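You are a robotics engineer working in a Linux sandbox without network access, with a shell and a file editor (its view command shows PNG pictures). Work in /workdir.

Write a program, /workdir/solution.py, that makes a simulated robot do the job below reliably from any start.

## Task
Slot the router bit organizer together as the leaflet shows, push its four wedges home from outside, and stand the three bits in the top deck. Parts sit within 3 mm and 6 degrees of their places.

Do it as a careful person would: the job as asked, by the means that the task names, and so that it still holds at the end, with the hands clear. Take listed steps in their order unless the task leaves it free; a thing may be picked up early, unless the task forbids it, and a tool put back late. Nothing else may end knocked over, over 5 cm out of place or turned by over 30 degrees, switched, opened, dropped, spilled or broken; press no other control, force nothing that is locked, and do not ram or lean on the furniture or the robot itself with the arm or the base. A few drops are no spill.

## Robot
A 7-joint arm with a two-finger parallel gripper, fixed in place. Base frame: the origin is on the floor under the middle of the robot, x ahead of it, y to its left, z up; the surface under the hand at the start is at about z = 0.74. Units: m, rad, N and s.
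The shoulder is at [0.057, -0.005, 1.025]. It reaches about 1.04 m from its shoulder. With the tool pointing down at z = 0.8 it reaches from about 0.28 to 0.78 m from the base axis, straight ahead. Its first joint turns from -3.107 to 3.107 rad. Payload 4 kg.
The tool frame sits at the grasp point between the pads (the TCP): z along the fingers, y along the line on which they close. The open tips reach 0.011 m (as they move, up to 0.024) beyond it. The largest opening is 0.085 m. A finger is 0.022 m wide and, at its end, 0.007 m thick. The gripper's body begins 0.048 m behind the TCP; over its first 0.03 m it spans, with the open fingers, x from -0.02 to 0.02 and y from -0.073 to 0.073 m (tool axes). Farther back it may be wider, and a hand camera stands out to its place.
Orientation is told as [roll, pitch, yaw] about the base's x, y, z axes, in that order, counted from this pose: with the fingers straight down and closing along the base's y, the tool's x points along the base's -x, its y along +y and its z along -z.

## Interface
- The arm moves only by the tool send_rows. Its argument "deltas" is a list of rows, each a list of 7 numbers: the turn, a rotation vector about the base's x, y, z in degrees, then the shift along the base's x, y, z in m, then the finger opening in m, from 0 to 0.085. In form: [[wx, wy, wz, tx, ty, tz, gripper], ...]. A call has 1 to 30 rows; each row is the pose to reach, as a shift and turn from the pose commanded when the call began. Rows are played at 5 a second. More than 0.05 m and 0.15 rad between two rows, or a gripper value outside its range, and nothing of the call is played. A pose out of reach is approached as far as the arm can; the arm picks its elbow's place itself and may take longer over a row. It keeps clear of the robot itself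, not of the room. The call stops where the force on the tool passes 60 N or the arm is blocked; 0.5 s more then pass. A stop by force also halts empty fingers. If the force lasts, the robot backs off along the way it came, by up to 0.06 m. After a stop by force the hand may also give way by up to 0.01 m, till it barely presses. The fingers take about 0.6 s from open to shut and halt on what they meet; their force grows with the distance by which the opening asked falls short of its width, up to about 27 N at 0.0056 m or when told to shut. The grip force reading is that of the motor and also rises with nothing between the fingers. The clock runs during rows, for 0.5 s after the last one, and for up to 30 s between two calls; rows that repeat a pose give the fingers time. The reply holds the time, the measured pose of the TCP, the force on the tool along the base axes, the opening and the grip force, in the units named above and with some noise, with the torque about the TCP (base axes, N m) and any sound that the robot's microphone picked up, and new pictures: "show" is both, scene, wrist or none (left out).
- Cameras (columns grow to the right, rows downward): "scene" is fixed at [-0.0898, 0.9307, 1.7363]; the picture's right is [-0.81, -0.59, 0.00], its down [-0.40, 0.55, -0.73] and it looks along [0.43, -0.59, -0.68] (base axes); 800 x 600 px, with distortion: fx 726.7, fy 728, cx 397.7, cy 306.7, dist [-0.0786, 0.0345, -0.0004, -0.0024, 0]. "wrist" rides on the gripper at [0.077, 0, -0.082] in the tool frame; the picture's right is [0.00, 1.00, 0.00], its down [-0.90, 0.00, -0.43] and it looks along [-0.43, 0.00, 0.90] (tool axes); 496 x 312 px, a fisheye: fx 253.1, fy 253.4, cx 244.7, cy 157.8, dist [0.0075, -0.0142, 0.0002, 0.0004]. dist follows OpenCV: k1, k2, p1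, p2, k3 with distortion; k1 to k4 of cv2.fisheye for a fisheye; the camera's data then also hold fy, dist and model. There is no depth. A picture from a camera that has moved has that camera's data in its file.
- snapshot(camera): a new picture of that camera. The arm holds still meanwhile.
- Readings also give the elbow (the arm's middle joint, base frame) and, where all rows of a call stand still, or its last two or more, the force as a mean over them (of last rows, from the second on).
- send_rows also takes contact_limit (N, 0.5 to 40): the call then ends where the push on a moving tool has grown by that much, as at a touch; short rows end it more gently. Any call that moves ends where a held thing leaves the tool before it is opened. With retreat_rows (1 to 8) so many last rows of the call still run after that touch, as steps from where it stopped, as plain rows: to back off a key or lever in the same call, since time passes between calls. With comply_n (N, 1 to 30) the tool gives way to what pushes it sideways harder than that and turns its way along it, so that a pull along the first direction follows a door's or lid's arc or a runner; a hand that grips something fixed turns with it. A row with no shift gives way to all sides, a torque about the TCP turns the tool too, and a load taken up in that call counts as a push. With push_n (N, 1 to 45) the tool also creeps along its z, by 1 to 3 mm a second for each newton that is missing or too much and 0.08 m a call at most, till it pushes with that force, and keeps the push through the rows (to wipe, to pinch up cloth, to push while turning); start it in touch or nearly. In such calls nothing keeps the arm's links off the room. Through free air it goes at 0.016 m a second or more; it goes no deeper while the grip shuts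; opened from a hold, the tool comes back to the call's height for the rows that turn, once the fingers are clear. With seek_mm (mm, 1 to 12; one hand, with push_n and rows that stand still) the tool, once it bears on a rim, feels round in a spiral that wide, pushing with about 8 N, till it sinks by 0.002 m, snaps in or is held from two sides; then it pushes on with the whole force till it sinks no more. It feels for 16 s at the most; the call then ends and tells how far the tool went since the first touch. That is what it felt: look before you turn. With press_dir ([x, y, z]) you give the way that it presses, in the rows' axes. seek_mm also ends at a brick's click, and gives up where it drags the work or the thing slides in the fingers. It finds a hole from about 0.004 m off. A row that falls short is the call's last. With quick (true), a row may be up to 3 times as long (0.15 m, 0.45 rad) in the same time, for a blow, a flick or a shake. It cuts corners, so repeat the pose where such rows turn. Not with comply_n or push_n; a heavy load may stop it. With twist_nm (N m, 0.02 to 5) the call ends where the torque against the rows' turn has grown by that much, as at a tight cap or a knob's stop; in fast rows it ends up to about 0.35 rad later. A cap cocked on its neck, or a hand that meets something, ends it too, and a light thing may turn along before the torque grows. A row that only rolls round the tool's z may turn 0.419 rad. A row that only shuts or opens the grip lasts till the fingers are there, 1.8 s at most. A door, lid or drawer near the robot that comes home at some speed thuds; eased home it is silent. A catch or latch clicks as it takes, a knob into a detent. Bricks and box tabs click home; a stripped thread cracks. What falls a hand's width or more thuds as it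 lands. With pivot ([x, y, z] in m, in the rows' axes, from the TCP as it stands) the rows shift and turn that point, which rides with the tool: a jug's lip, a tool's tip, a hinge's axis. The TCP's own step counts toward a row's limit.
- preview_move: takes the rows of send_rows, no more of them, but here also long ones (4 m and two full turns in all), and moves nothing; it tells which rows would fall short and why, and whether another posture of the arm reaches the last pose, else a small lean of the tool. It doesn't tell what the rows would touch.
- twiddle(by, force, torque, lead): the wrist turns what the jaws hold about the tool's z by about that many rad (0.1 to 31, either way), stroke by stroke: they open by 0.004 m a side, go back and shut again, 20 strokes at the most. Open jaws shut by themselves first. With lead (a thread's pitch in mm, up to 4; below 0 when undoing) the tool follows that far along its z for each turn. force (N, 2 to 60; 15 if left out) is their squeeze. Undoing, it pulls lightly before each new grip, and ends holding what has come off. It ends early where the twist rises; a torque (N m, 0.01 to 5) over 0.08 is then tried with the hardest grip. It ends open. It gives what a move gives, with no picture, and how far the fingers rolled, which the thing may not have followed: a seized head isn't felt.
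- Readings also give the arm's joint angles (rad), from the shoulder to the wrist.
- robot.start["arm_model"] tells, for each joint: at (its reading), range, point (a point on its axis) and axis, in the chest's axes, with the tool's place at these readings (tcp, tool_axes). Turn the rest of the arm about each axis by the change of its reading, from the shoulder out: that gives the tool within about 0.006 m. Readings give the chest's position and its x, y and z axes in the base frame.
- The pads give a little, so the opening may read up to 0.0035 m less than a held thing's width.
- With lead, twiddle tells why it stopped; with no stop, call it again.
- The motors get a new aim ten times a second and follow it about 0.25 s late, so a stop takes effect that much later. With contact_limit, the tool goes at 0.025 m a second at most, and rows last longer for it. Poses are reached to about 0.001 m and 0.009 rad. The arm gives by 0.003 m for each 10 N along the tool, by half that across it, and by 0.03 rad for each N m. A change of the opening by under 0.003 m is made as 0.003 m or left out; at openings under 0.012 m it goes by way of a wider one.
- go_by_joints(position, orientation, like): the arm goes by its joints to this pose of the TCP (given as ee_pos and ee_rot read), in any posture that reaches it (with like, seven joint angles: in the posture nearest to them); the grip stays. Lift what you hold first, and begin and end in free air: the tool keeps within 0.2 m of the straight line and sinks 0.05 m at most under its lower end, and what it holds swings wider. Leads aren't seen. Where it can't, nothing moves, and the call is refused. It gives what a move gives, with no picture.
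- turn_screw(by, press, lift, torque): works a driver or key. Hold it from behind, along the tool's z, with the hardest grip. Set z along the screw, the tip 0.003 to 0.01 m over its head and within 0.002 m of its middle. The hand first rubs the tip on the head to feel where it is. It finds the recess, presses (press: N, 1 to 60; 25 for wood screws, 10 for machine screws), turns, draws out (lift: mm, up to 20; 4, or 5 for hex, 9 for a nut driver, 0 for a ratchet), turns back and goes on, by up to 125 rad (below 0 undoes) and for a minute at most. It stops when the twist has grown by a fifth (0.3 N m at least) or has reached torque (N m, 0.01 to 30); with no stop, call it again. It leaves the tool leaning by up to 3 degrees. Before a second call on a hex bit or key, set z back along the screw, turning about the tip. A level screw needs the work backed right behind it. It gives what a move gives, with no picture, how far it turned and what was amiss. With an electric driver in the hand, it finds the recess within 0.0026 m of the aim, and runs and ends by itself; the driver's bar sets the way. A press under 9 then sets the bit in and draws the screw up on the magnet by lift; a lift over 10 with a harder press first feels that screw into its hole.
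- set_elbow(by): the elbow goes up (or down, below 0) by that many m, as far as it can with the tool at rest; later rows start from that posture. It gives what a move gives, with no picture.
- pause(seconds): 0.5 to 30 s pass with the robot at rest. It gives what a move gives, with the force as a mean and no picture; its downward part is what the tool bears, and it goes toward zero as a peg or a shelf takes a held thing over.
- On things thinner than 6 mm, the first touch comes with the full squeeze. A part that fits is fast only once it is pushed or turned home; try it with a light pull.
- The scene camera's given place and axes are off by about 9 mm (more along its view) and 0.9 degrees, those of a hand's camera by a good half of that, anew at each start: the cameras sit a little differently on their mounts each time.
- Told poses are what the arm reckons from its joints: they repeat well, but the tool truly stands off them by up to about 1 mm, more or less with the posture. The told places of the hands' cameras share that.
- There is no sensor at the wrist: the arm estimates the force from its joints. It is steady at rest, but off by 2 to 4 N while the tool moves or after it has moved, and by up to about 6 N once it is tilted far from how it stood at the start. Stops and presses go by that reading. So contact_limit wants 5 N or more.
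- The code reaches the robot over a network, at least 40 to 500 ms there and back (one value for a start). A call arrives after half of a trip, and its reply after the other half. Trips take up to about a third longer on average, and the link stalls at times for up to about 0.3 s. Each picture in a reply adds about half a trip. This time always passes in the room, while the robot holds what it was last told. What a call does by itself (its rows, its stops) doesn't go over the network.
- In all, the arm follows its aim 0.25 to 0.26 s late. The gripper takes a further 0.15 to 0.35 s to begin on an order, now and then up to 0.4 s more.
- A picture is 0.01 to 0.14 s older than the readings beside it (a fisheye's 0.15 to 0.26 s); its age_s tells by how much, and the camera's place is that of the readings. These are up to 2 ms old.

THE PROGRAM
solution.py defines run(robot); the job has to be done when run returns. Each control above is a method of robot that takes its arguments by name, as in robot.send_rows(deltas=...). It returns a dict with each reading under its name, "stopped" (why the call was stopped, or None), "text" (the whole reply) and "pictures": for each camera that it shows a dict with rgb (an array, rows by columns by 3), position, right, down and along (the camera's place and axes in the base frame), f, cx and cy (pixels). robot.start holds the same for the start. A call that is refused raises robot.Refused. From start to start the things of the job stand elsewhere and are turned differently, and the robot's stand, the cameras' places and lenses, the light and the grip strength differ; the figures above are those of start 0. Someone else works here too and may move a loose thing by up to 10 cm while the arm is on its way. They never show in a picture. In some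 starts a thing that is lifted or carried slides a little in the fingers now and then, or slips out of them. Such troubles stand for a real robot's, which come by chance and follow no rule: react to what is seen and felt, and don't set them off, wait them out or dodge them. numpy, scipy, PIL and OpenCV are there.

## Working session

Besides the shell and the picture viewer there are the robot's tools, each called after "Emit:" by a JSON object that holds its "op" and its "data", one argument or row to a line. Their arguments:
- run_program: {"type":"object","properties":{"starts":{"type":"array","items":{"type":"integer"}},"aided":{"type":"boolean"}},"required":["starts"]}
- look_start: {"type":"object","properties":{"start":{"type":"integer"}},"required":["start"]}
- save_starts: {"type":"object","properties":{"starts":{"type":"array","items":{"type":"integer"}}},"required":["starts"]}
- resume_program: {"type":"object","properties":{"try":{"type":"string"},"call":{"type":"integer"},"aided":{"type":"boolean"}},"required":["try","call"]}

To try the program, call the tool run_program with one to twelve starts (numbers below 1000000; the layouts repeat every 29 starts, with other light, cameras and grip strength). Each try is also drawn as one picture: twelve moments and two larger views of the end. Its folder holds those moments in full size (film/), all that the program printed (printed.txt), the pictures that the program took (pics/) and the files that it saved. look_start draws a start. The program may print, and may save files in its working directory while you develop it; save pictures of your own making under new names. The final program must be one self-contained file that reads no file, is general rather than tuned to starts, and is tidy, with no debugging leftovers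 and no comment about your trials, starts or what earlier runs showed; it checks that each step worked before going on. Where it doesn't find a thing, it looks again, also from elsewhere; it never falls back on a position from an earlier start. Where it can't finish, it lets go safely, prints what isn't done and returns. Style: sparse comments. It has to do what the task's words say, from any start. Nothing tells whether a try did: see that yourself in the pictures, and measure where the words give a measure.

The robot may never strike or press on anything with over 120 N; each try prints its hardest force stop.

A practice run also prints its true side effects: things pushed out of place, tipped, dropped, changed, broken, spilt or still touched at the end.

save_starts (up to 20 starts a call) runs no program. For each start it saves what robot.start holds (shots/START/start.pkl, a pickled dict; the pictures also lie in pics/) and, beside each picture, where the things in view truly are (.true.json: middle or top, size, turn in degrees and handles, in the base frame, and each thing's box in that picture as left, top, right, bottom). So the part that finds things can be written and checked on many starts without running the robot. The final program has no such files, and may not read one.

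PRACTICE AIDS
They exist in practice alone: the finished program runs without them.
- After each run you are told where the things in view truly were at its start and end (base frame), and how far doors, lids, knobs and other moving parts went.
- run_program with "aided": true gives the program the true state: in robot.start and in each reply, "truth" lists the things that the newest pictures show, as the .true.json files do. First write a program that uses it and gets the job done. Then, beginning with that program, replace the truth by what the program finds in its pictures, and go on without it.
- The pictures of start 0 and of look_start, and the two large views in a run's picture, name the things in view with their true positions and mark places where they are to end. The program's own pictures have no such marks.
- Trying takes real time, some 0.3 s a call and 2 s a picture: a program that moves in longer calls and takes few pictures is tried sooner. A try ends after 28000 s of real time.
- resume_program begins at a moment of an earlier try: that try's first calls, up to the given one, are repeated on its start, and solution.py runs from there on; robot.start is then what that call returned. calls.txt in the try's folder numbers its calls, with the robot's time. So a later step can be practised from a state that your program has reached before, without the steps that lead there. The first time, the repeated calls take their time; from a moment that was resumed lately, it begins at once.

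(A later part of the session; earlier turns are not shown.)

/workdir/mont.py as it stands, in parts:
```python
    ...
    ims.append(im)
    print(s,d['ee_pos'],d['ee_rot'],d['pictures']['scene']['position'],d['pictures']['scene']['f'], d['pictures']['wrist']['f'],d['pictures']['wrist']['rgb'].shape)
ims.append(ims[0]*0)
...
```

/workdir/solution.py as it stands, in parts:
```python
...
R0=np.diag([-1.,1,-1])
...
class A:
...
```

Emit:
{"op": "run_program", "data": {
  "starts": [0],
  "aided": true
}}

```text
start 0: the program ran to its end; ended at 85 s after 55 calls; force stops 0; side effects: none; picture: runs/004_start0/film.png
truly, at the start (base frame, m): organizer floor middle [0.528, 0.263, 0.748], turned 9.0 degrees; stepped cheek middle [0.541, 0.395, 0.798], turned -90.0 degrees; stepped cheek middle [0.541, 0.455, 0.798], turned -90.0 degrees; notched rail middle [0.5, 0.547, 0.758], turned -32.0 degrees; drilled deck middle [0.41, -0.22, 0.746], turned -90.0 degrees; locking wedge middle [0.653, 0.003, 0.751], turned -178.0 degrees; locking wedge middle [0.586, -0.276, 0.75], turned 43.0 degrees; drilled deck middle [0.49, -0.161, 0.746], turned -81.0 degrees; locking wedge middle [0.678, 0.124, 0.75], turned -113.0 degrees; locking wedge middle [0.575, -0.138, 0.75], turned 117.0 degrees; red router bit middle [0.668, -0.323, 0.762], turned 22.0 degrees; yellow router bit middle [0.813, -0.158, 0.765], turned 155.0 degrees; blue router bit middle [0.423, -0.024, 0.766], turned -157.0 degrees; leaflet middle [0.831, 0.168, 0.873], turned -86.0 degrees
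truly, at the end (base frame, m): organizer floor middle [0.528, 0.263, 0.748], turned 9.0 degrees; stepped cheek middle [0.541, 0.395, 0.798], turned -90.0 degrees; stepped cheek middle [0.541, 0.455, 0.798], turned -90.0 degrees; notched rail middle [0.5, 0.547, 0.758], turned -32.0 degrees; drilled deck middle [0.41, -0.22, 0.746], turned -90.0 degrees; locking wedge middle [0.653, 0.003, 0.751], turned -178.0 degrees; locking wedge middle [0.586, -0.276, 0.75], turned 43.0 degrees; drilled deck middle [0.49, -0.161, 0.746], turned -81.0 degrees; locking wedge middle [0.678, 0.124, 0.75], turned -113.0 degrees; locking wedge middle [0.575, -0.138, 0.75], turned 117.0 degrees; red router bit middle [0.668, -0.323, 0.762], turned 22.0 degrees; yellow router bit middle [0.813, -0.158, 0.765], turned 155.0 degrees; blue router bit middle [0.423, -0.024, 0.766], turned -157.0 degrees
3, 1.62, 2.288] [1.4, 1.0, -0.5]
go [0.544 0.425 0.925] None [-2.3 -0.9  3.4] [ -0.73   1.33 -17.06] [0.403, 1.267, -1.599, 0.74, 1.363, 1.829, 1.667] [-1.4, 1.8, 0.5]
go [0.479 0.514 0.918] None [-2.9 -0.8  3. ] [ -0.08   2.69 -16.89] [0.473, 1.283, -1.653, 0.969, 1.449, 1.67, 2.393] [1.1, 0.3, -1.4]
go [0.5  0.5  0.96] None [-2.5 -1.2  3.1] [ -0.89   1.41 -17.12] [0.663, 1.222, -1.525, 0.433, 1.358, 1.89, 1.719] [-0.4, 0.3, 0.5]
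go [0.48  0.581 0.918] None [  3.6 -33.9  18.7] [4.11 2.89 6.29] [0.953, 1.281, -1.407, 0.019, 1.487, 1.888, 1.257] [1.8, -0.4, -0.5]
go [0.5  0.4  0.98] None [  3.6 -33.6  19.2] [0.62 5.15 6.54] [0.255, 1.091, -1.51, 0.897, 1.063, 1.847, 2.044] [-0.4, -0.5, 0.3]
go [ 0.5  -0.1   0.95] None [  4.1 -33.7  19.2] [0.62 5.15 6.54] [-0.923, 1.122, -1.714, 1.435, 1.082, 1.831, 2.658] [-0.7, 1.5, -0.3]
go [ 0.444 -0.22   0.816] None [  4.  -33.6  18.7] [1.66 5.23 6.26] [-1.096, 1.346, -1.552, 1.461, 1.243, 1.822, 2.876] [0.5, 1.4, 1.7]
go [ 0.524 -0.156  0.816] None [  4.1 -33.1  19.4] [0.71 5.35 6.4 ] [-0.84, 1.356, -1.529, 1.283, 1.274, 1.847, 2.96] [0.3, 0.5, 1.4]
go [ 0.562 -0.145  0.821] None [ -6.5 -36.8  17. ] [-7.38 14.09  1.3 ] [-1.059, 1.639, -1.993, 1.663, 1.625, 1.752, 3.06] [-0.5, 0.0, -0.6]
go [ 0.609 -0.121  0.794] None [-44.7 -55.8  39.2] [  7.82 -14.05   1.28] [-0.962, 1.576, -1.915, 1.536, 1.588, 1.808, 3.067] [0.0, -0.8, 0.0]
go [ 0.588 -0.164  0.8  ] None [-44.6 -55.7  39.2] [-14.41  -7.44   1.38] [-1.004, 1.372, -1.655, 1.719, 1.639, 1.688, 1.36] [2.9, 1.7, 1.6]
go [ 0.55 -0.2   0.9 ] None [-44.7 -55.5  38.8] [  0.04 -16.22   1.07] [-1.283, 1.358, -1.97, 1.684, 1.428, 1.679, 2.697] [1.5, 2.5, -0.8]
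go [ 0.649 -0.312  0.837] None [-44.6 -55.3  39.6] [ -8.39 -13.78   1.3 ] [-1.333, 1.604, -1.791, 1.861, 2.227, 1.363, 2.121] [0.2, 1.4, 0.2]
go [ 0.55 -0.2   0.9 ] None [-44.5 -55.4  39.7] [ -0.13 -16.22   1.04] [-1.286, 1.346, -1.958, 1.684, 1.421, 1.665, 2.697] [0.3, 0.6, -0.9]
go [ 0.778 -0.145  0.85 ] None [-44.5 -55.6  39.5] [ -5.91 -15.01   0.99] [-0.929, 1.51, -1.712, 1.691, 2.217, 1.346, 2.005] [1.9, 0.6, -0.7]
go [ 0.5 -0.1  0.9] None [-44.2 -56.1  39.2] [  0.04 -16.39   1.06] [-1.244, 1.299, -2.023, 1.981, 1.34, 1.66, 2.337] [2.1, 0.2, 1.4]
go [ 0.423 -0.002  0.837] None [-44.  -55.7  39.3] [-16.53   0.46   1.24] [-0.14, 0.817, -0.922, 2.122, 1.103, 1.555, 0.089] [1.5, 2.1, 1.1]
go [0.5  0.   0.95] None [-44.2 -55.5  39.4] [  0.17 -16.16   1.2 ] [-1.159, 0.918, -1.88, 1.967, 1.08, 1.382, 2.232] [2.1, 1.8, 0.3]
```

```bash
cd /workdir; ls runs/004_start0 runs/004_start0/pics | head -40; head -c 5000 runs/004_start0/printed.txt; head -12 runs/004_start0/calls.txt | cut -c1-300
```

```text
runs/004_start0:
calls.txt
film
film.png
log.pkl
pics
printed.txt
solution.py

runs/004_start0/pics:
000_scene.json
000_scene.png
000_wrist.json
000_wrist.png
002_wrist.json
002_wrist.png
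004_wrist.json
004_wrist.png
007_wrist.json
007_wrist.png
009_wrist.json
009_wrist.png
011_wrist.json
011_wrist.png
014_wrist.json
014_wrist.png
017_wrist.json
017_wrist.png
020_wrist.json
020_wrist.png
023_wrist.json
023_wrist.png
027_wrist.json
027_wrist.png
029_wrist.json
029_wrist.png
031_wrist.json
031_wrist.png
034_wrist.json
034_wrist.png
go [0.848 0.068 1.007] None [-0.6 -0.6 -0.1] [-0.04 -0.08  0.15] [-0.18, 1.012, -0.955, 0.744, 0.949, 1.136, 2.772] [0.9, 0.5, 1.4]
{'stopped': None, 'text': 'taken', 'taken': '', 'truth': [{'name': 'organizer floor', 'centre': [0.528, 0.263, 0.748], 'size': [0.218, 0.148, 0.012], 'yaw': 9.0, 'tilt': 0, 'foot_top_z': [0.742, 0.754]}, {'name': 'stepped cheek', 'centre': [0.541, 0.395, 0.798], 'size': [0.012, 0.131, 0.111], 'yaw': -90.0, 'tilt': 0, 'foot_top_z': [0.743, 0.854]}, {'name': 'stepped cheek', 'centre': [0.541, 0.455, 0.798], 'size': [0.012, 0.131, 0.111], 'yaw': -90.0, 'tilt': 0, 'foot_top_z': [0.743, 0.854]}, {'name': 'notched rail', 'centre': [0.5, 0.547, 0.758], 'size': [0.2, 0.012, 0.035], 'yaw': -32.0, 'tilt': 0, 'foot_top_z': [0.74, 0.775]}, {'name': 'drilled deck', 'centre': [0.41, -0.22, 0.746], 'size': [0.208, 0.046, 0.012], 'yaw': -90.0, 'tilt': 0, 'foot_top_z': [0.74, 0.752]}, {'name': 'locking wedge', 'centre': [0.653, 0.003, 0.751], 'size': [0.044, 0.012, 0.02], 'yaw': -178.0, 'tilt': 4, 'foot_top_z': [0.74, 0.763]}, {'name': 'locking wedge', 'centre': [0.586, -0.276, 0.75], 'size': [0.044, 0.012, 0.02], 'yaw': 43.0, 'tilt': 0, 'foot_top_z': [0.74, 0.76]}, {'name': 'drilled deck', 'centre': [0.49, -0.161, 0.746], 'size': [0.208, 0.046, 0.012], 'yaw': -81.0, 'tilt': 0, 'foot_top_z': [0.74, 0.752]}, {'name': 'locking wedge', 'centre': [0.678, 0.124, 0.75], 'size': [0.044, 0.012, 0.02], 'yaw': -113.0, 'tilt':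 0, 'foot_top_z': [0.74, 0.76]}, {'name': 'locking wedge', 'centre': [0.575, -0.138, 0.75], 'size': [0.044, 0.012, 0.02], 'yaw': 117.0, 'tilt': 0, 'foot_top_z': [0.74, 0.76]}, {'name': 'red router bit', 'centre': [0.668, -0.323, 0.762], 'size': [0.025, 0.025, 0.044], 'yaw': 22.0, 'tilt': 0, 'foot_top_z': [0.74, 0.784]}, {'name': 'yellow router bit', 'centre': [0.813, -0.158, 0.765], 'size': [0.019, 0.019, 0.05], 'yaw': 155.0, 'tilt': 0, 'foot_top_z': [0.74, 0.79]}, {'name': 'blue router bit', 'centre': [0.423, -0.024, 0.766], 'size': [0.016, 0.016, 0.052], 'yaw': -157.0, 'tilt': 0, 'foot_top_z': [0.74, 0.792]}, {'name': 'leaflet', 'centre': [0.831, 0.168, 0.873], 'size': [0.42, 0.193, 0.265], 'yaw': -86.0, 'tilt': 0, 'foot_top_z': [0.74, 1.005]}]}
go [0.848 0.166 1.007] None [-0.6 -0.6  0.2] [-0.04 -0.08  0.15] [0.024, 1.04, -0.888, 0.627, 0.963, 1.187, 2.681] [1.3, -1.2, -2.1]
go [0.848 0.268 1.007] None [-0.4 -0.1  0. ] [-0.04 -0.08  0.15] [0.302, 1.152, -0.819, 0.269, 0.974, 1.319, 2.71] [0.1, 0.6, -1.5]
go [0.778 0.068 0.907] None [-0.4 -0.1  0.2] [-0.04 -0.08  0.15] [-0.316, 0.941, -0.88, 1.295, 1.077, 0.796, 2.431] [-0.6, 1.4, -1.2]
go [0.778 0.166 0.907] None [-0.1 -0.5 -0.3] [-0.04 -0.08  0.15] [-0.103, 0.956, -0.822, 1.211, 1.087, 0.853, 2.302] [1.0, -0.6, -0.4]
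go [0.778 0.268 0.907] None [ 0.1 -0.3 -0.1] [-0.04 -0.08  0.15] [0.115, 1.021, -0.799, 1.035, 1.105, 0.962, 2.231] [0.4, 0.6, -1.2]
go [0.52 0.2  0.98] None [-0.4 -0.5 -0.1] [-0.11 -0.29  0.17] [-0.138, 0.723, -1.042, 1.379, 0.625, 1.382, 2.243] [0.4, -0.7, -1.0]
go [0.52  0.263 0.907] None [-0.3 -0.1  0. ] [-0.17 -0.11  0.11] [0.033, 0.843, -0.955, 1.389, 0.696, 1.264, 2.107] [2.3, -2.4, 0.1]
go [0.528 0.255 0.907] None [-1.5  0.6 -0.4] [  0.09  -0.19 -14.71] [-0.009, 1.478, -2.028, 1.384, 1.566, 2.035, 3.058] [1.2, 1.4, -0.3]
go [0.528 0.271 0.907] None [-1.5  0.7 -0.2] [ -0.08   0.24 -15.02] [-0.042, 1.075, -1.372, 1.34, 1.038, 1.511, 0.079] [0.2, -0.6, -0.9]
go [0.52 0.3  0.98] None [-1.8  0.9  0.3] [  0.11   0.23 -14.69] [0.047, 1.1, -1.6, 1.176, 1.138, 1.77, 2.395] [-0.1, 1.9, -1.1]
go [0.541 0.325 0.904] None [-2.5 -0.5  3.1] [ -1.38   8.99 -14.19] [-0.155, 1.724, -2.246, 1.574, 1.621, 1.665, 3.067] [0.8, -0.1, 1.2]
go [0.541 0.365 0.921] None [-2.1 -0.5  3.6] [ -1.48   3.56 -16.7 ] [0.073, 1.429, -1.977, 1.251, 1.52, 1.768, 3.046] [0.9, 0.6, 0.1]
go [0.516 0.351 0.914] None [-2.6 -0.9  3. ] [  2.03   6.   -15.48] [-0.068, 1.463, -1.976, 1.676, 1.653, 1.62, 2.288] [1.4, 1.0, -0.5]
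go [0.544 0.425 0.925] None [-2.3 -0.9  3.4] [ -0.73   1.33 -17.06] [0.403, 1.267, -1.599, 0.74, 1.363, 1.829, 1.667] [-1.4, 1.8, 0.5]
go [0.479 0.514 0.918] None [-2.9 -0.8  3. ] [ -0.08   2.69 -16.89] [0.473, 1.283, -1.653, 0.969, 1.449, 1.67, 2.393] [1.1, 0.3, -1.4]
go [0.5  0.5  0.96] None [-2.5 -1.2  3.1] [ -0.89   1.41 -17.12] [0.663, 1.222, -1.525, 0.433, 1.358, 1.89, 1.719] [-0.4, 0.3, 0.5]
go [0.48  0.581 0.918] None [  3.6 -33.9  18.7] [4.11 2.89 6.29] [0.953, 1.281, -1.407, 0.019, 1.487, 1.888, 1.257] [1.8, -0.4, -0.5]
go [0.5  0.4  0.98] None [  3.6 -33.6  19.2] [0.62 5.15 6.54] [0.255, 1.091, -1.51, 0.897, 1.063, 1.847, 2.044] [-0.4, -0.5, 0.3]
go [ 0.5  -0.1   0.95] None [  4.1 -33.7  19.2] [0.62 5.15 6.54] [-0.923, 1.122, -1.714, 1.435, 1.082, 1.831, 2.658] [-0.7, 1.5, -0.3]
go [ 0.444 -0.22   0.816] None [  4.  -33.6  18.7] [1.66 5.23 6.26] [-1.096, 1.346, -1.552, 1.461, 1.243, 1.822, 2.876] [0.5, 1.4, 1.7]
go [ 0.524 -0.156  0.816] None [  4.1 -33.1  19.4] [0.71 5.35 6.4 ] [-0.84, 1.356, -1.529, 1.283, 1.274, 1.847,1 2.8 s send_rows
2 2.9 s snapshot
3 4.5 s send_rows
4 4.6 s snapshot
5 6.2 s send_rows
6 6.3 s snapshot
7 9.0 s send_rows
8 9.2 s snapshot
9 10.8 s send_rows
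10 10.9 s snapshot
11 12.5 s send_rows
12 12.6 s snapshot
```

```bash
cd /workdir; cat > show.py <<'E'
import pickle,cv2,numpy as np,sys
def grid(ims,n,out,sc=1.0):
    h=max(i.shape[0] for i in ims); w=max(i.shape[1] for i in ims)
    ims=[cv2.copyMakeBorder(i,0,h-i.shape[0],0,w-i.shape[1],cv2.BORDER_CONSTANT) for i in ims]
    while len(ims)%n: ims.append(ims[0]*0)
    m=np.vstack([np.hstack(ims[i:i+n]) for i in range(0,len(ims),n)])
    if sc!=1: m=cv2.resize(m,None,fx=sc,fy=sc,interpolation=cv2.INTER_CUBIC if sc>1 else cv2.INTER_AREA)
    cv2.imwrite(out,m)
E
python3 -c "
from show import *
L=pickle.load(open('runs/004_start0/log.pkl','rb'))
ims=[]
for i,(t,r) in enumerate(L):
    im=r['pictures']['wrist']['rgb'][::-1,::-1,::-1].copy(); cv2.putText(im,f'{i}{t}',(5,20),0,.6,(0,0,255),2); ims.append(im)
grid(ims[:6],3,'v/a.jpg',1.3); grid(ims[6:],4,'v/b.jpg')
"
```

```text
(no output)
```

View /workdir/v/a.jpg

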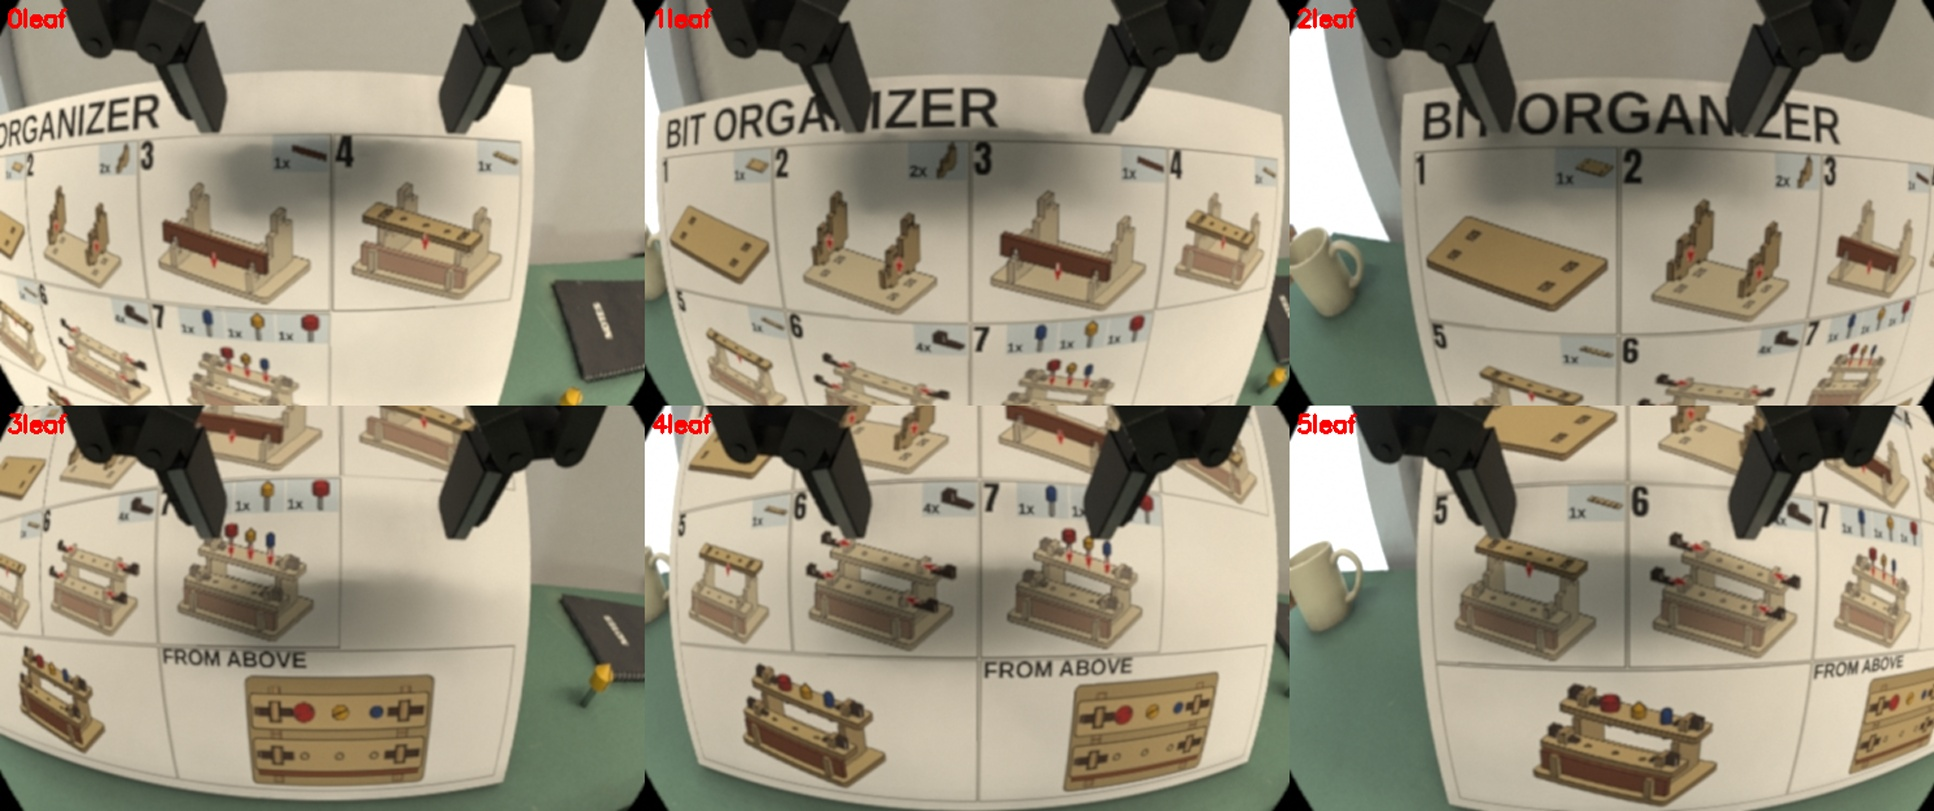

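View /workdir/v/b.jpg

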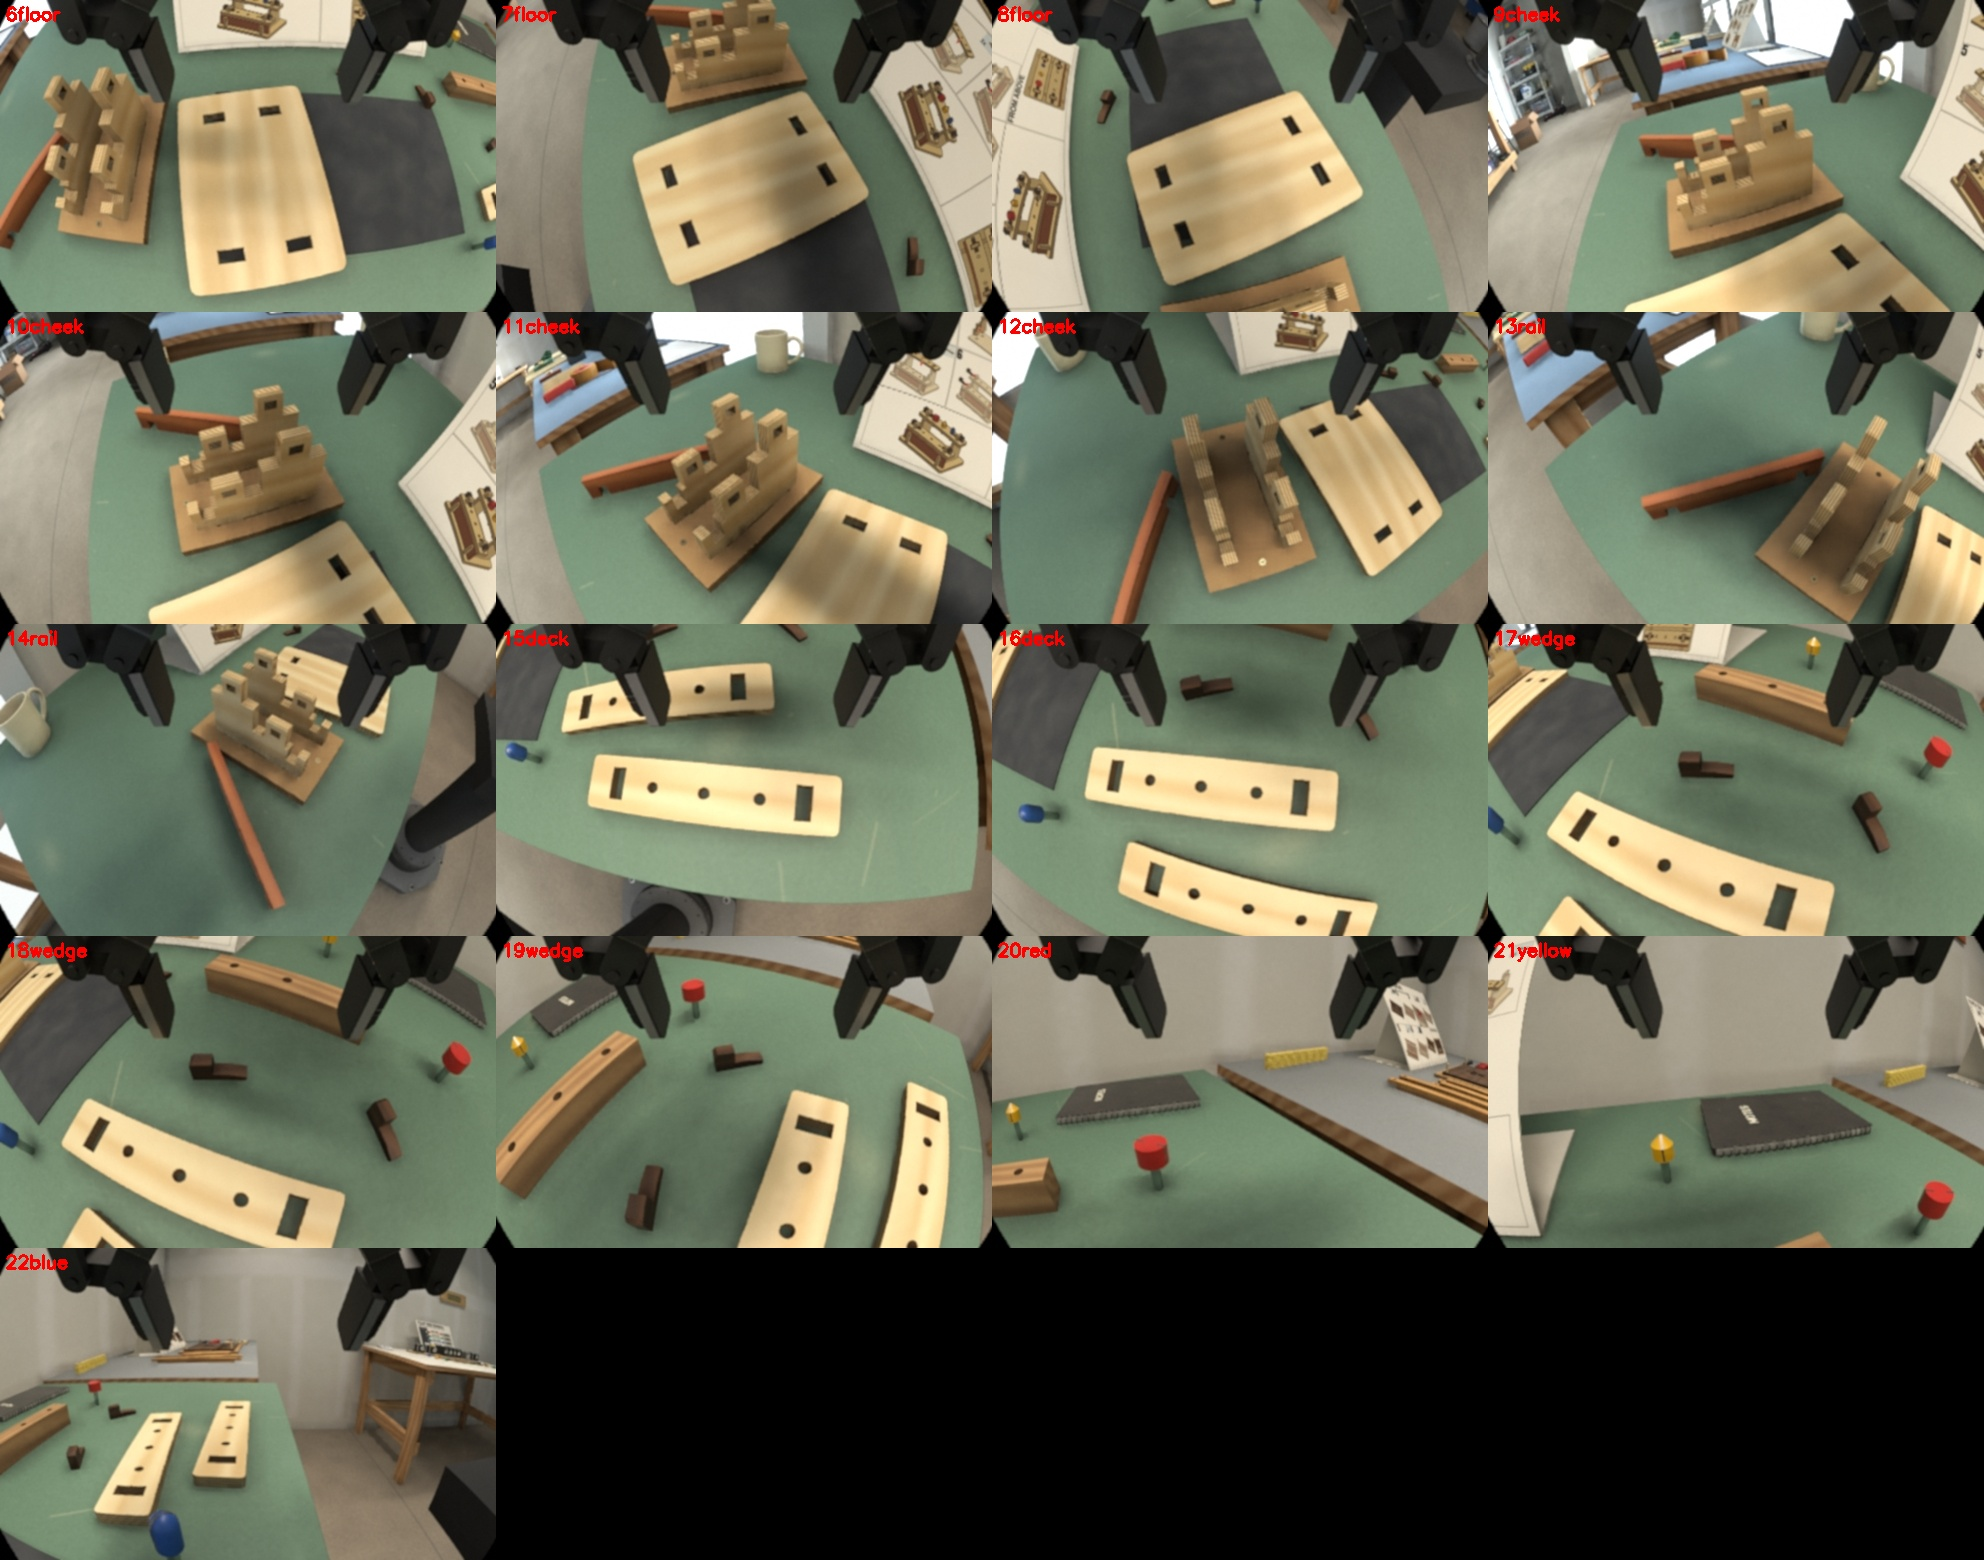

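```bash
cd /workdir; cat > geo.py <<'E'
import numpy as np, cv2, pickle
from scipy.spatial.transform import Rotation as Rot
def rotv(v): return cv2.Rodrigues(np.asarray(v,float))[0]
def rz(a):
    c,s=np.cos(a),np.sin(a); return np.array([[c,-s,0],[s,c,0],[0,0,1.]])
class Cam:
    def __init__(s,pic,cal=None):
        s.rgb=pic['rgb']; s.p0=np.array(pic['position'],float)
        R=np.array([pic['right'],pic['down'],pic['along']],float).T
        u,_,vt=np.linalg.svd(R); s.R0=u@vt
        s.f=np.array([pic['f'],pic.get('fy',pic['f'])]); s.c=np.array([pic['cx'],pic['cy']])
        s.k=np.array(pic['dist'],float); s.fish=pic['model']=='fisheye'
        s.set(np.zeros(6) if cal is None else cal)
    def set(s,cal):
        s.p=s.p0+s.R0@cal[:3]; s.R=s.R0@rotv(cal[3:6]); s.fs=1+cal[6] if len(cal)>6 else 1
    def proj(s,P):
        q=(P-s.p)@s.R; k=s.k
        if s.fish:
            r=np.hypot(q[...,0],q[...,1])+1e-12; t=np.arctan2(r,q[...,2]); t2=t*t
            d=t*(1+t2*(k[0]+t2*(k[1]+t2*(k[2]+t2*k[3]))))/r
            return q[...,:2]*d[...,None]*s.f*s.fs+s.c
        x=q[...,0]/q[...,2]; y=q[...,1]/q[...,2]; r2=x*x+y*y
        d=1+r2*(k[0]+r2*(k[1]+r2*k[4]))
        return np.stack([x*d+2*k[2]*x*y+k[3]*(r2+2*x*x),y*d+k[2]*(r2+2*y*y)+2*k[3]*x*y],-1)*s.f*s.fs+s.c
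    def ray(s,uv):
        m=(np.asarray(uv,float)-s.c)/s.f/s.fs; k=s.k
        if s.fish:
            d=np.linalg.norm(m,axis=-1)+1e-12; t=d.copy()
            for _ in range(6):
                t2=t*t; t=d/(1+t2*(k[0]+t2*(k[1]+t2*(k[2]+t2*k[3]))))
            q=np.concatenate([m*(np.sin(t)/d)[...,None],np.cos(t)[...,None]],-1)
        else:
            x,y=m[...,0],m[...,1]
            for _ in range(8):
                r2=x*x+y*y; d=1+r2*(k[0]+r2*(k[1]+r2*k[4]))
                x,y=(m[...,0]-2*k[2]*x*y-k[3]*(r2+2*x*x))/d,(m[...,1]-k[2]*(r2+2*y*y)-2*k[3]*x*y)/d
            q=np.stack([x,y,np.ones_like(x)],-1); q/=np.linalg.norm(q,axis=-1,keepdims=True)
        return q@s.R.T
    def onz(s,uv,z):
        d=s.ray(uv); return s.p+d*((z-s.p[2])/d[...,2])[...,None]
    def rect(s,o,ex,ey,xr,yr,res):
        xs=np.arange(xr[0],xr[1],res); ys=np.arange(yr[1],yr[0],-res)
        P=np.asarray(o)+xs[None,:,None]*np.asarray(ex)+ys[:,None,None]*np.asarray(ey)
        uv=s.proj(P).astype(np.float32)
        return cv2.remap(s.rgb,uv[...,0],uv[...,1],cv2.INTER_CUBIC)
def gridded(im,xr,yr,res,step=.01):
    im=im[:,:,::-1].copy(); o=im.copy()
    for x in np.arange(np.ceil(xr[0]/step)*step,xr[1],step):
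        u=int(round((x-xr[0])/res)); cv2.line(o,(u,0),(u,im.shape[0]),(255,255,0),1); cv2.putText(im,'%d'%round(x*1000),(u-8,10),0,.35,(0,0,255),1)
    for y in np.arange(np.ceil(yr[0]/step)*step,yr[1],step):
        v=int(round((yr[1]-y)/res)); cv2.line(o,(0,v),(im.shape[1],v),(255,255,0),1); cv2.putText(im,'%d'%round(y*1000),(0,v+3),0,.35,(0,0,255),1)
    return cv2.addWeighted(im,.75,o,.25,0)
E
cat > cal0.py <<'E'
from geo import *; from show import grid
from scipy.optimize import least_squares
L=pickle.load(open('runs/004_start0/log.pkl','rb'))
C=[Cam(r['pictures']['wrist']) for t,r in L]
Rf=rz(np.radians(9)); o=np.array([.528,.263,.754])
obs=[]
for i in (6,7,8,9,10,11,12):
    c=C[i]; xr=(-.12,.12); yr=(-.085,.085); res=.00025
    im=c.rect(o,Rf[:,0],Rf[:,1],xr,yr,res); g=im.mean(2)
    n,lab,st,cen=cv2.connectedComponentsWithStats((g<125).astype(np.uint8))
    for j in range(1,n):
        a=st[j,4]*res*res*1e6
        x=xr[0]+cen[j,0]*res; y=yr[1]-cen[j,1]*res
        if 200<a<450 and abs(x)>.06 and abs(x)<.09 and abs(y)<.05:
            print(i,round(x*1e3,1),round(y*1e3,1),st[j,2:4]*res*1e3,a)
            obs.append((i,(x>0)*2+(y>0),c.proj(o+Rf@[x,y,0])))
def f(x):
    r=[]
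    for i,k,uv in obs:
        C[i].set(x[:6]); r+=list(C[i].proj(np.array([*x[6+2*k:8+2*k],x[14]]))-uv)
    return np.r_[r,x[:3]/.005*.3,x[3:6]/.01*.3]
x0=np.r_[np.zeros(6),np.concatenate([(o+Rf@[a,b,0])[:2] for a in(-.075,.075) for b in(-.03,.03)]),.754]
s=least_squares(f,x0,x_scale=.001); print(s.x.round(4),np.abs(s.fun).max(),s.fun.std())
P=np.c_[s.x[6:14].reshape(4,2),np.full(4,s.x[14])]; print(((P-o)@Rf*1e3).round(2))
np.save('cal0.npy',s.x[:6])
E
python3 cal0.py
```

```text
6 76.7 29.0 [13.75 24.5 ] 310.5
6 -71.0 28.5 [12.25 24.25] 279.31250000000006
6 76.8 -34.4 [13.5 24.5] 310.9375
6 -70.7 -34.7 [12.5 24. ] 282.6875
7 -70.1 33.5 [12.5  24.25] 284.93750000000006
7 -69.7 -29.3 [12.25 24.25] 287.5625
8 69.7 30.9 [15.75 26.25] 385.06250000000006
8 -77.7 30.1 [12.25 23.75] 273.0
8 70.0 -32.7 [14.5  25.75] 347.00000000000006
8 -77.5 -32.7 [12.25 23.75] 273.8125
10 68.2 1.0 [29.25 15.25] 317.12499999999994
11 79.1 33.8 [13.5  24.75] 312.68750000000006
11 79.6 -29.5 [12.25 24.  ] 278.50000000000006
12 76.3 30.9 [14.   25.25] 325.5
12 -71.2 30.7 [12.25 24.25] 281.5625
12 -70.9 -32.0 [12.25 24.25] 280.3125
[ 0.0306  0.005   0.0071 -0.0075 -0.1268 -0.0232  0.4671  0.2263  0.4594
  0.2819  0.5963  0.2464  0.5884  0.2978  0.7805] 19.2185690298339 4.542081946927912
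[[-65.86 -26.74  26.53]
 [-64.81  29.41  26.53]
 [ 64.87 -27.1   26.53]
 [ 65.05  24.88  26.53]]
```

View /workdir/runs/004_start0/film.png

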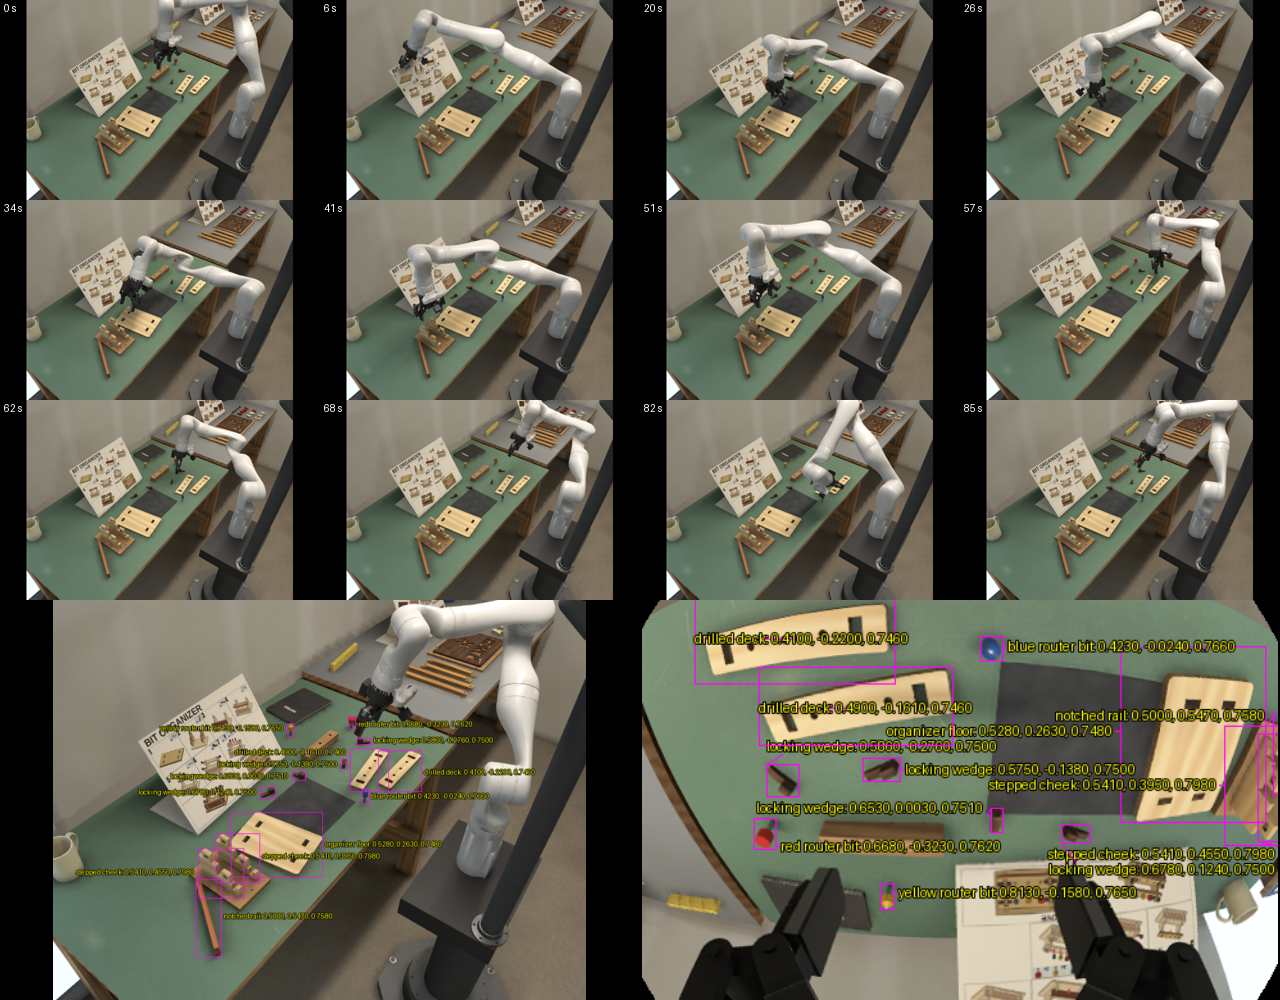

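```bash
cd /workdir; sed -i 's/if 200<a<450 and/if abs(y)>.02 and 200<a<450 and/; s/(g<125)/(g<110)/; s/print(i,round/pass;(i,round/' cal0.py; python3 cal0.py; cat > r1.py <<'E'
from geo import *; from show import grid
L=pickle.load(open('runs/004_start0/log.pkl','rb'))
cal=np.load('cal0.npy')
C=[Cam(r['pictures']['wrist'],cal) for t,r in L]
ims=[]
xr=(-.08,.08); yr=(-.01,.125); res=.0002
for i in (9,10):
    ims.append(gridded(C[i].rect([.541,.389,.74],[1,0,0],[0,0,1],xr,yr,res),xr,yr,res))
xr=(-.12,.12); yr=(-.03,.03); res=.0003
R=rz(np.radians(-90))
ims2=[gridded(C[15].rect([.41,-.22,.752],R[:,0],R[:,1],xr,yr,res),xr,yr,res)]
R=rz(np.radians(-32))
ims2.append(gridded(C[13].rect(np.array([.5,.547,.7575])-.006*R[:,1],R[:,0],[0,0,1],xr,yr,res),xr,yr,res))
R=rz(np.radians(117)); xr=(-.04,.04); yr=(-.01,.03); res=.0002
w=np.hstack([gridded(C[i].rect(np.array([.575,-.138,.74])+.006*R[:,1],R[:,0],[0,0,1],xr,yr,res),xr,yr,res) for i in (17,18)])
grid(ims2+[w],1,'v/b.png')
grid(ims,2,'v/a.png')
E
python3 r1.py
```

```text
[ 0.0045 -0.0044 -0.0039 -0.0028 -0.0059 -0.      0.4587  0.22    0.4485
  0.2834  0.6074  0.2437  0.5972  0.3073  0.7512] 0.9498868822521445 0.255466123163508
[[-75.22 -31.65  -2.76]
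 [-75.34  32.56  -2.76]
 [ 75.45 -31.47  -2.76]
 [ 75.28  32.89  -2.76]]
```

View /workdir/v/a.png

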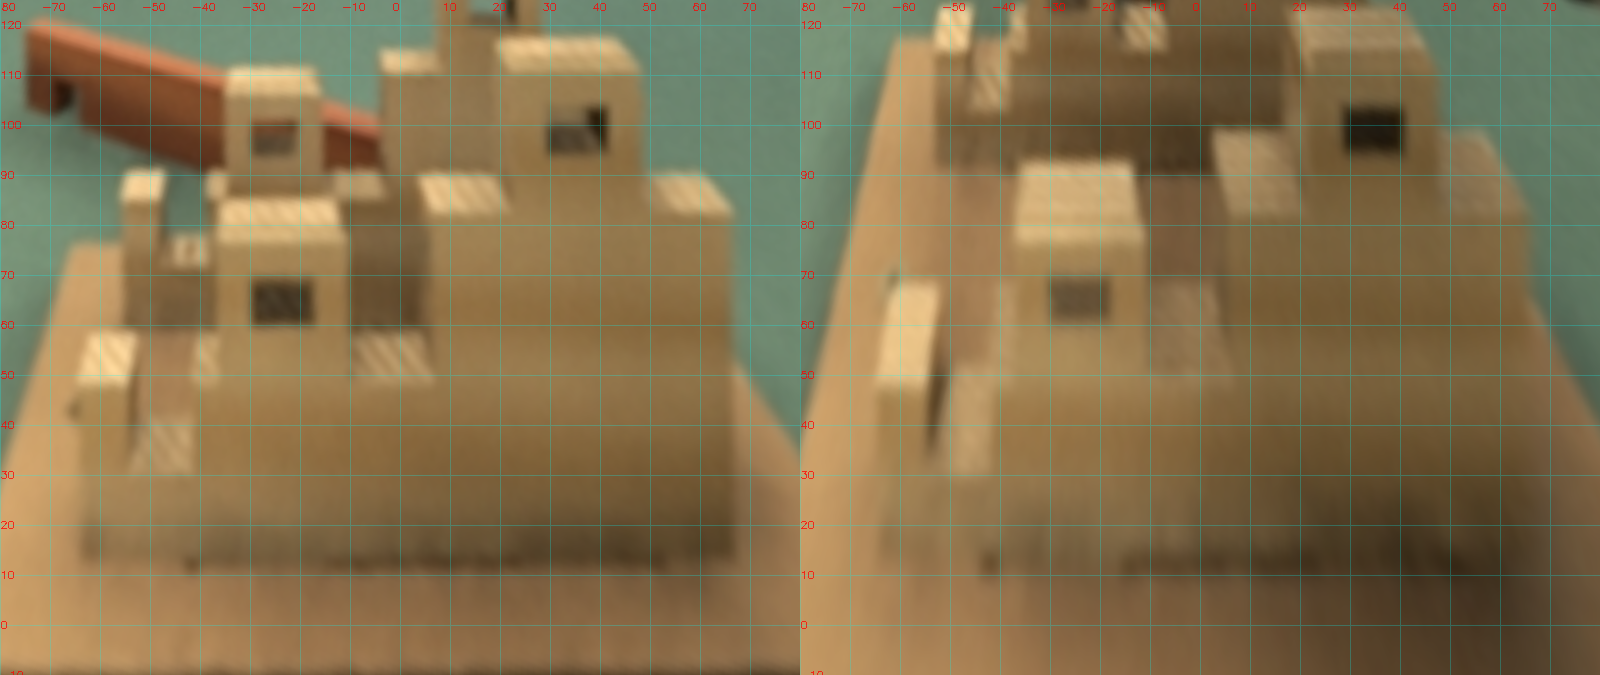

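View /workdir/v/b.png

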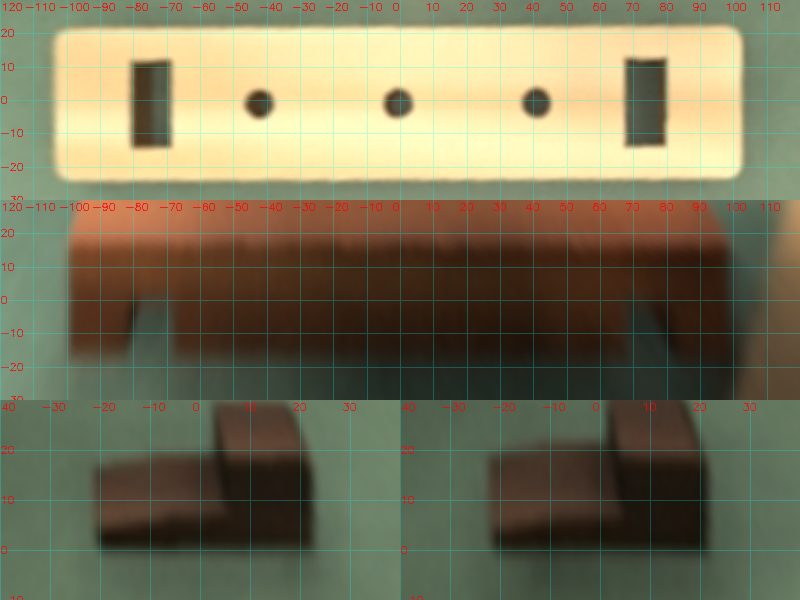

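```bash
cd /workdir; cat > k0.py <<'E'
from geo import *
np.set_printoptions(precision=4,suppress=True,linewidth=150)
for s in (0,1,4,5,24):
    d=pickle.load(open(f'shots/{s}/start.pkl','rb')); m=d['arm_model']
    P=np.array(m['point']);A=np.array(m['axis']);at=np.array(m['at'])
    R=np.eye(3);t=np.zeros(3); out=[]
    for i in range(7):
        out.append(np.r_[R@P[i]+t,R@A[i]])
        Ri=rotv(A[i]/np.linalg.norm(A[i])*(0-at[i])); t=R@(P[i]-Ri@P[i])+t; R=R@Ri
    if s<2: print(np.array(out))
    print(s,R@m['tcp']+t,(R@np.array(m['tool_axes']).T).round(3).ravel(),d['joint angles'],d['chest position'])
import json
for s in range(29):
    t=json.load(open(f'shots/{s}/pics/000_scene.true.json'))['things']
    print(s,[(x['name'][:9],round(float(np.hypot(x['centre'][0]-.06,x['centre'][1])),3)) for x in t if x['name']!='leaflet' and not .36<np.hypot(x['centre'][0]-.06,x['centre'][1])<.69],end='; ')
E
python3 k0.py
```

```text
[[ 0.06    0.     -0.1284  0.      0.      1.    ]
 [ 0.06   -0.0053  0.     -0.      1.      0.    ]
 [ 0.0599 -0.0118  0.2104  0.0001  0.     -1.    ]
 [ 0.06   -0.0054  0.4207  0.0001  1.      0.    ]
 [ 0.06    0.0009  0.6291  0.0001 -0.0001 -1.    ]
 [ 0.06    0.0011  0.735   0.0002  1.     -0.    ]
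 [ 0.06    0.0013  0.9025  0.     -0.     -1.    ]]
0 [0.06   0.0012 1.0445] [-1. -0. -0.  0. -1.  0. -0.  0.  1.] [-0.534, 0.595, -1.159, 1.466, 0.546, 1.435, 2.508] [0.0001, 0.0001, 1.0249]
[[ 0.06    0.     -0.1284  0.      0.      1.    ]
 [ 0.06   -0.0054  0.     -0.0001  1.      0.    ]
 [ 0.06   -0.0117  0.2104  0.      0.     -1.    ]
 [ 0.0599 -0.0054  0.4208 -0.      1.     -0.    ]
 [ 0.06    0.0011  0.6292  0.      0.     -0.9999]
 [ 0.06    0.0012  0.7352 -0.      1.      0.    ]
 [ 0.06    0.0013  0.9026  0.0001 -0.     -1.    ]]
1 [0.06   0.0013 1.0447] [-1. -0. -0.  0. -1.  0. -0.  0.  1.] [-0.068, 0.305, -0.632, 1.59, 0.185, 1.307, 2.552] [-0.0001, 0.0, 1.0248]
4 [0.0598 0.0013 1.0445] [-1. -0. -0.  0. -1. -0. -0. -0.  1.] [1.59, 0.332, -0.154, 1.562, 0.052, 1.251, 1.389] [0.0001, 0.0001, 1.0249]
5 [0.06   0.0013 1.0446] [-1.  0.  0. -0. -1.  0.  0.  0.  1.] [-0.902, 0.276, 0.019, 1.449, -0.005, 1.419, -2.222] [0.0002, 0.0001, 1.0249]
24 [0.0598 0.0014 1.0446] [-1.  0. -0. -0. -1.  0. -0.  0.  1.] [1.663, 0.4, -0.016, 1.489, 0.005, 1.253, 1.463] [-0.0, 0.0, 1.0248]
0 [('notched r', 0.702), ('yellow ro', 0.769)]; 1 [('notched r', 0.721)]; 2 [('locking w', 0.317), ('blue rout', 0.334)]; 3 [('drilled d', 0.309)]; 4 [('notched r', 0.769), ('locking w', 0.321), ('yellow ro', 0.71)]; 5 [('drilled d', 0.274), ('locking w', 0.356)]; 6 [('drilled d', 0.336), ('locking w', 0.726), ('red route', 0.782)]; 7 [('locking w', 0.766)]; 8 [('drilled d', 0.334), ('red route', 0.771)]; 9 [('notched r', 0.767), ('locking w', 0.699), ('locking w', 0.715), ('locking w', 0.347)]; 10 [('stepped c', 0.709), ('notched r', 0.815), ('locking w', 0.715), ('blue rout', 0.712)]; 11 [('locking w', 0.289), ('locking w', 0.758)]; 12 [('locking w', 0.32)]; 13 [('notched r', 0.725), ('drilled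 d', 0.27), ('locking w', 0.697)]; 14 [('locking w', 0.719), ('red route', 0.762)]; 15 [('notched r', 0.691), ('locking w', 0.733), ('locking w', 0.31), ('locking w', 0.337), ('red route', 0.748)]; 16 [('locking w', 0.703), ('yellow ro', 0.758)]; 17 [('notched r', 0.724), ('locking w', 0.823), ('red route', 0.723), ('yellow ro', 0.832)]; 18 [('organizer', 0.347), ('red route', 0.718), ('yellow ro', 0.341), ('blue rout', 0.728)]; 19 [('notched r', 0.752)]; 20 [('notched r', 0.797), ('locking w', 0.714), ('locking w', 0.347), ('locking w', 0.734), ('red route', 0.798)]; 21 [('locking w', 0.321), ('red route', 0.764)]; 22 [('locking w', 0.714), ('red route', 0.769), ('yellow ro', 0.754)]; 23 [('notched r', 0.735), ('yellow ro', 0.757), ('blue rout', 0.359)]; 24 [('notched r', 0.725), ('locking w', 0.706), ('red route', 0.737), ('yellow ro', 0.779), ('blue rout', 0.711)]; 25 [('notched r', 0.708), ('locking w', 0.336), ('red route', 0.72)]; 26 [('stepped c', 0.709), ('locking w', 0.732)]; 27 [('notched r', 0.737), ('drilled d', 0.319), ('locking w', 0.311), ('blue rout', 0.7)]; 28 [('locking w', 0.762), ('red route', 0.707)]; 
```

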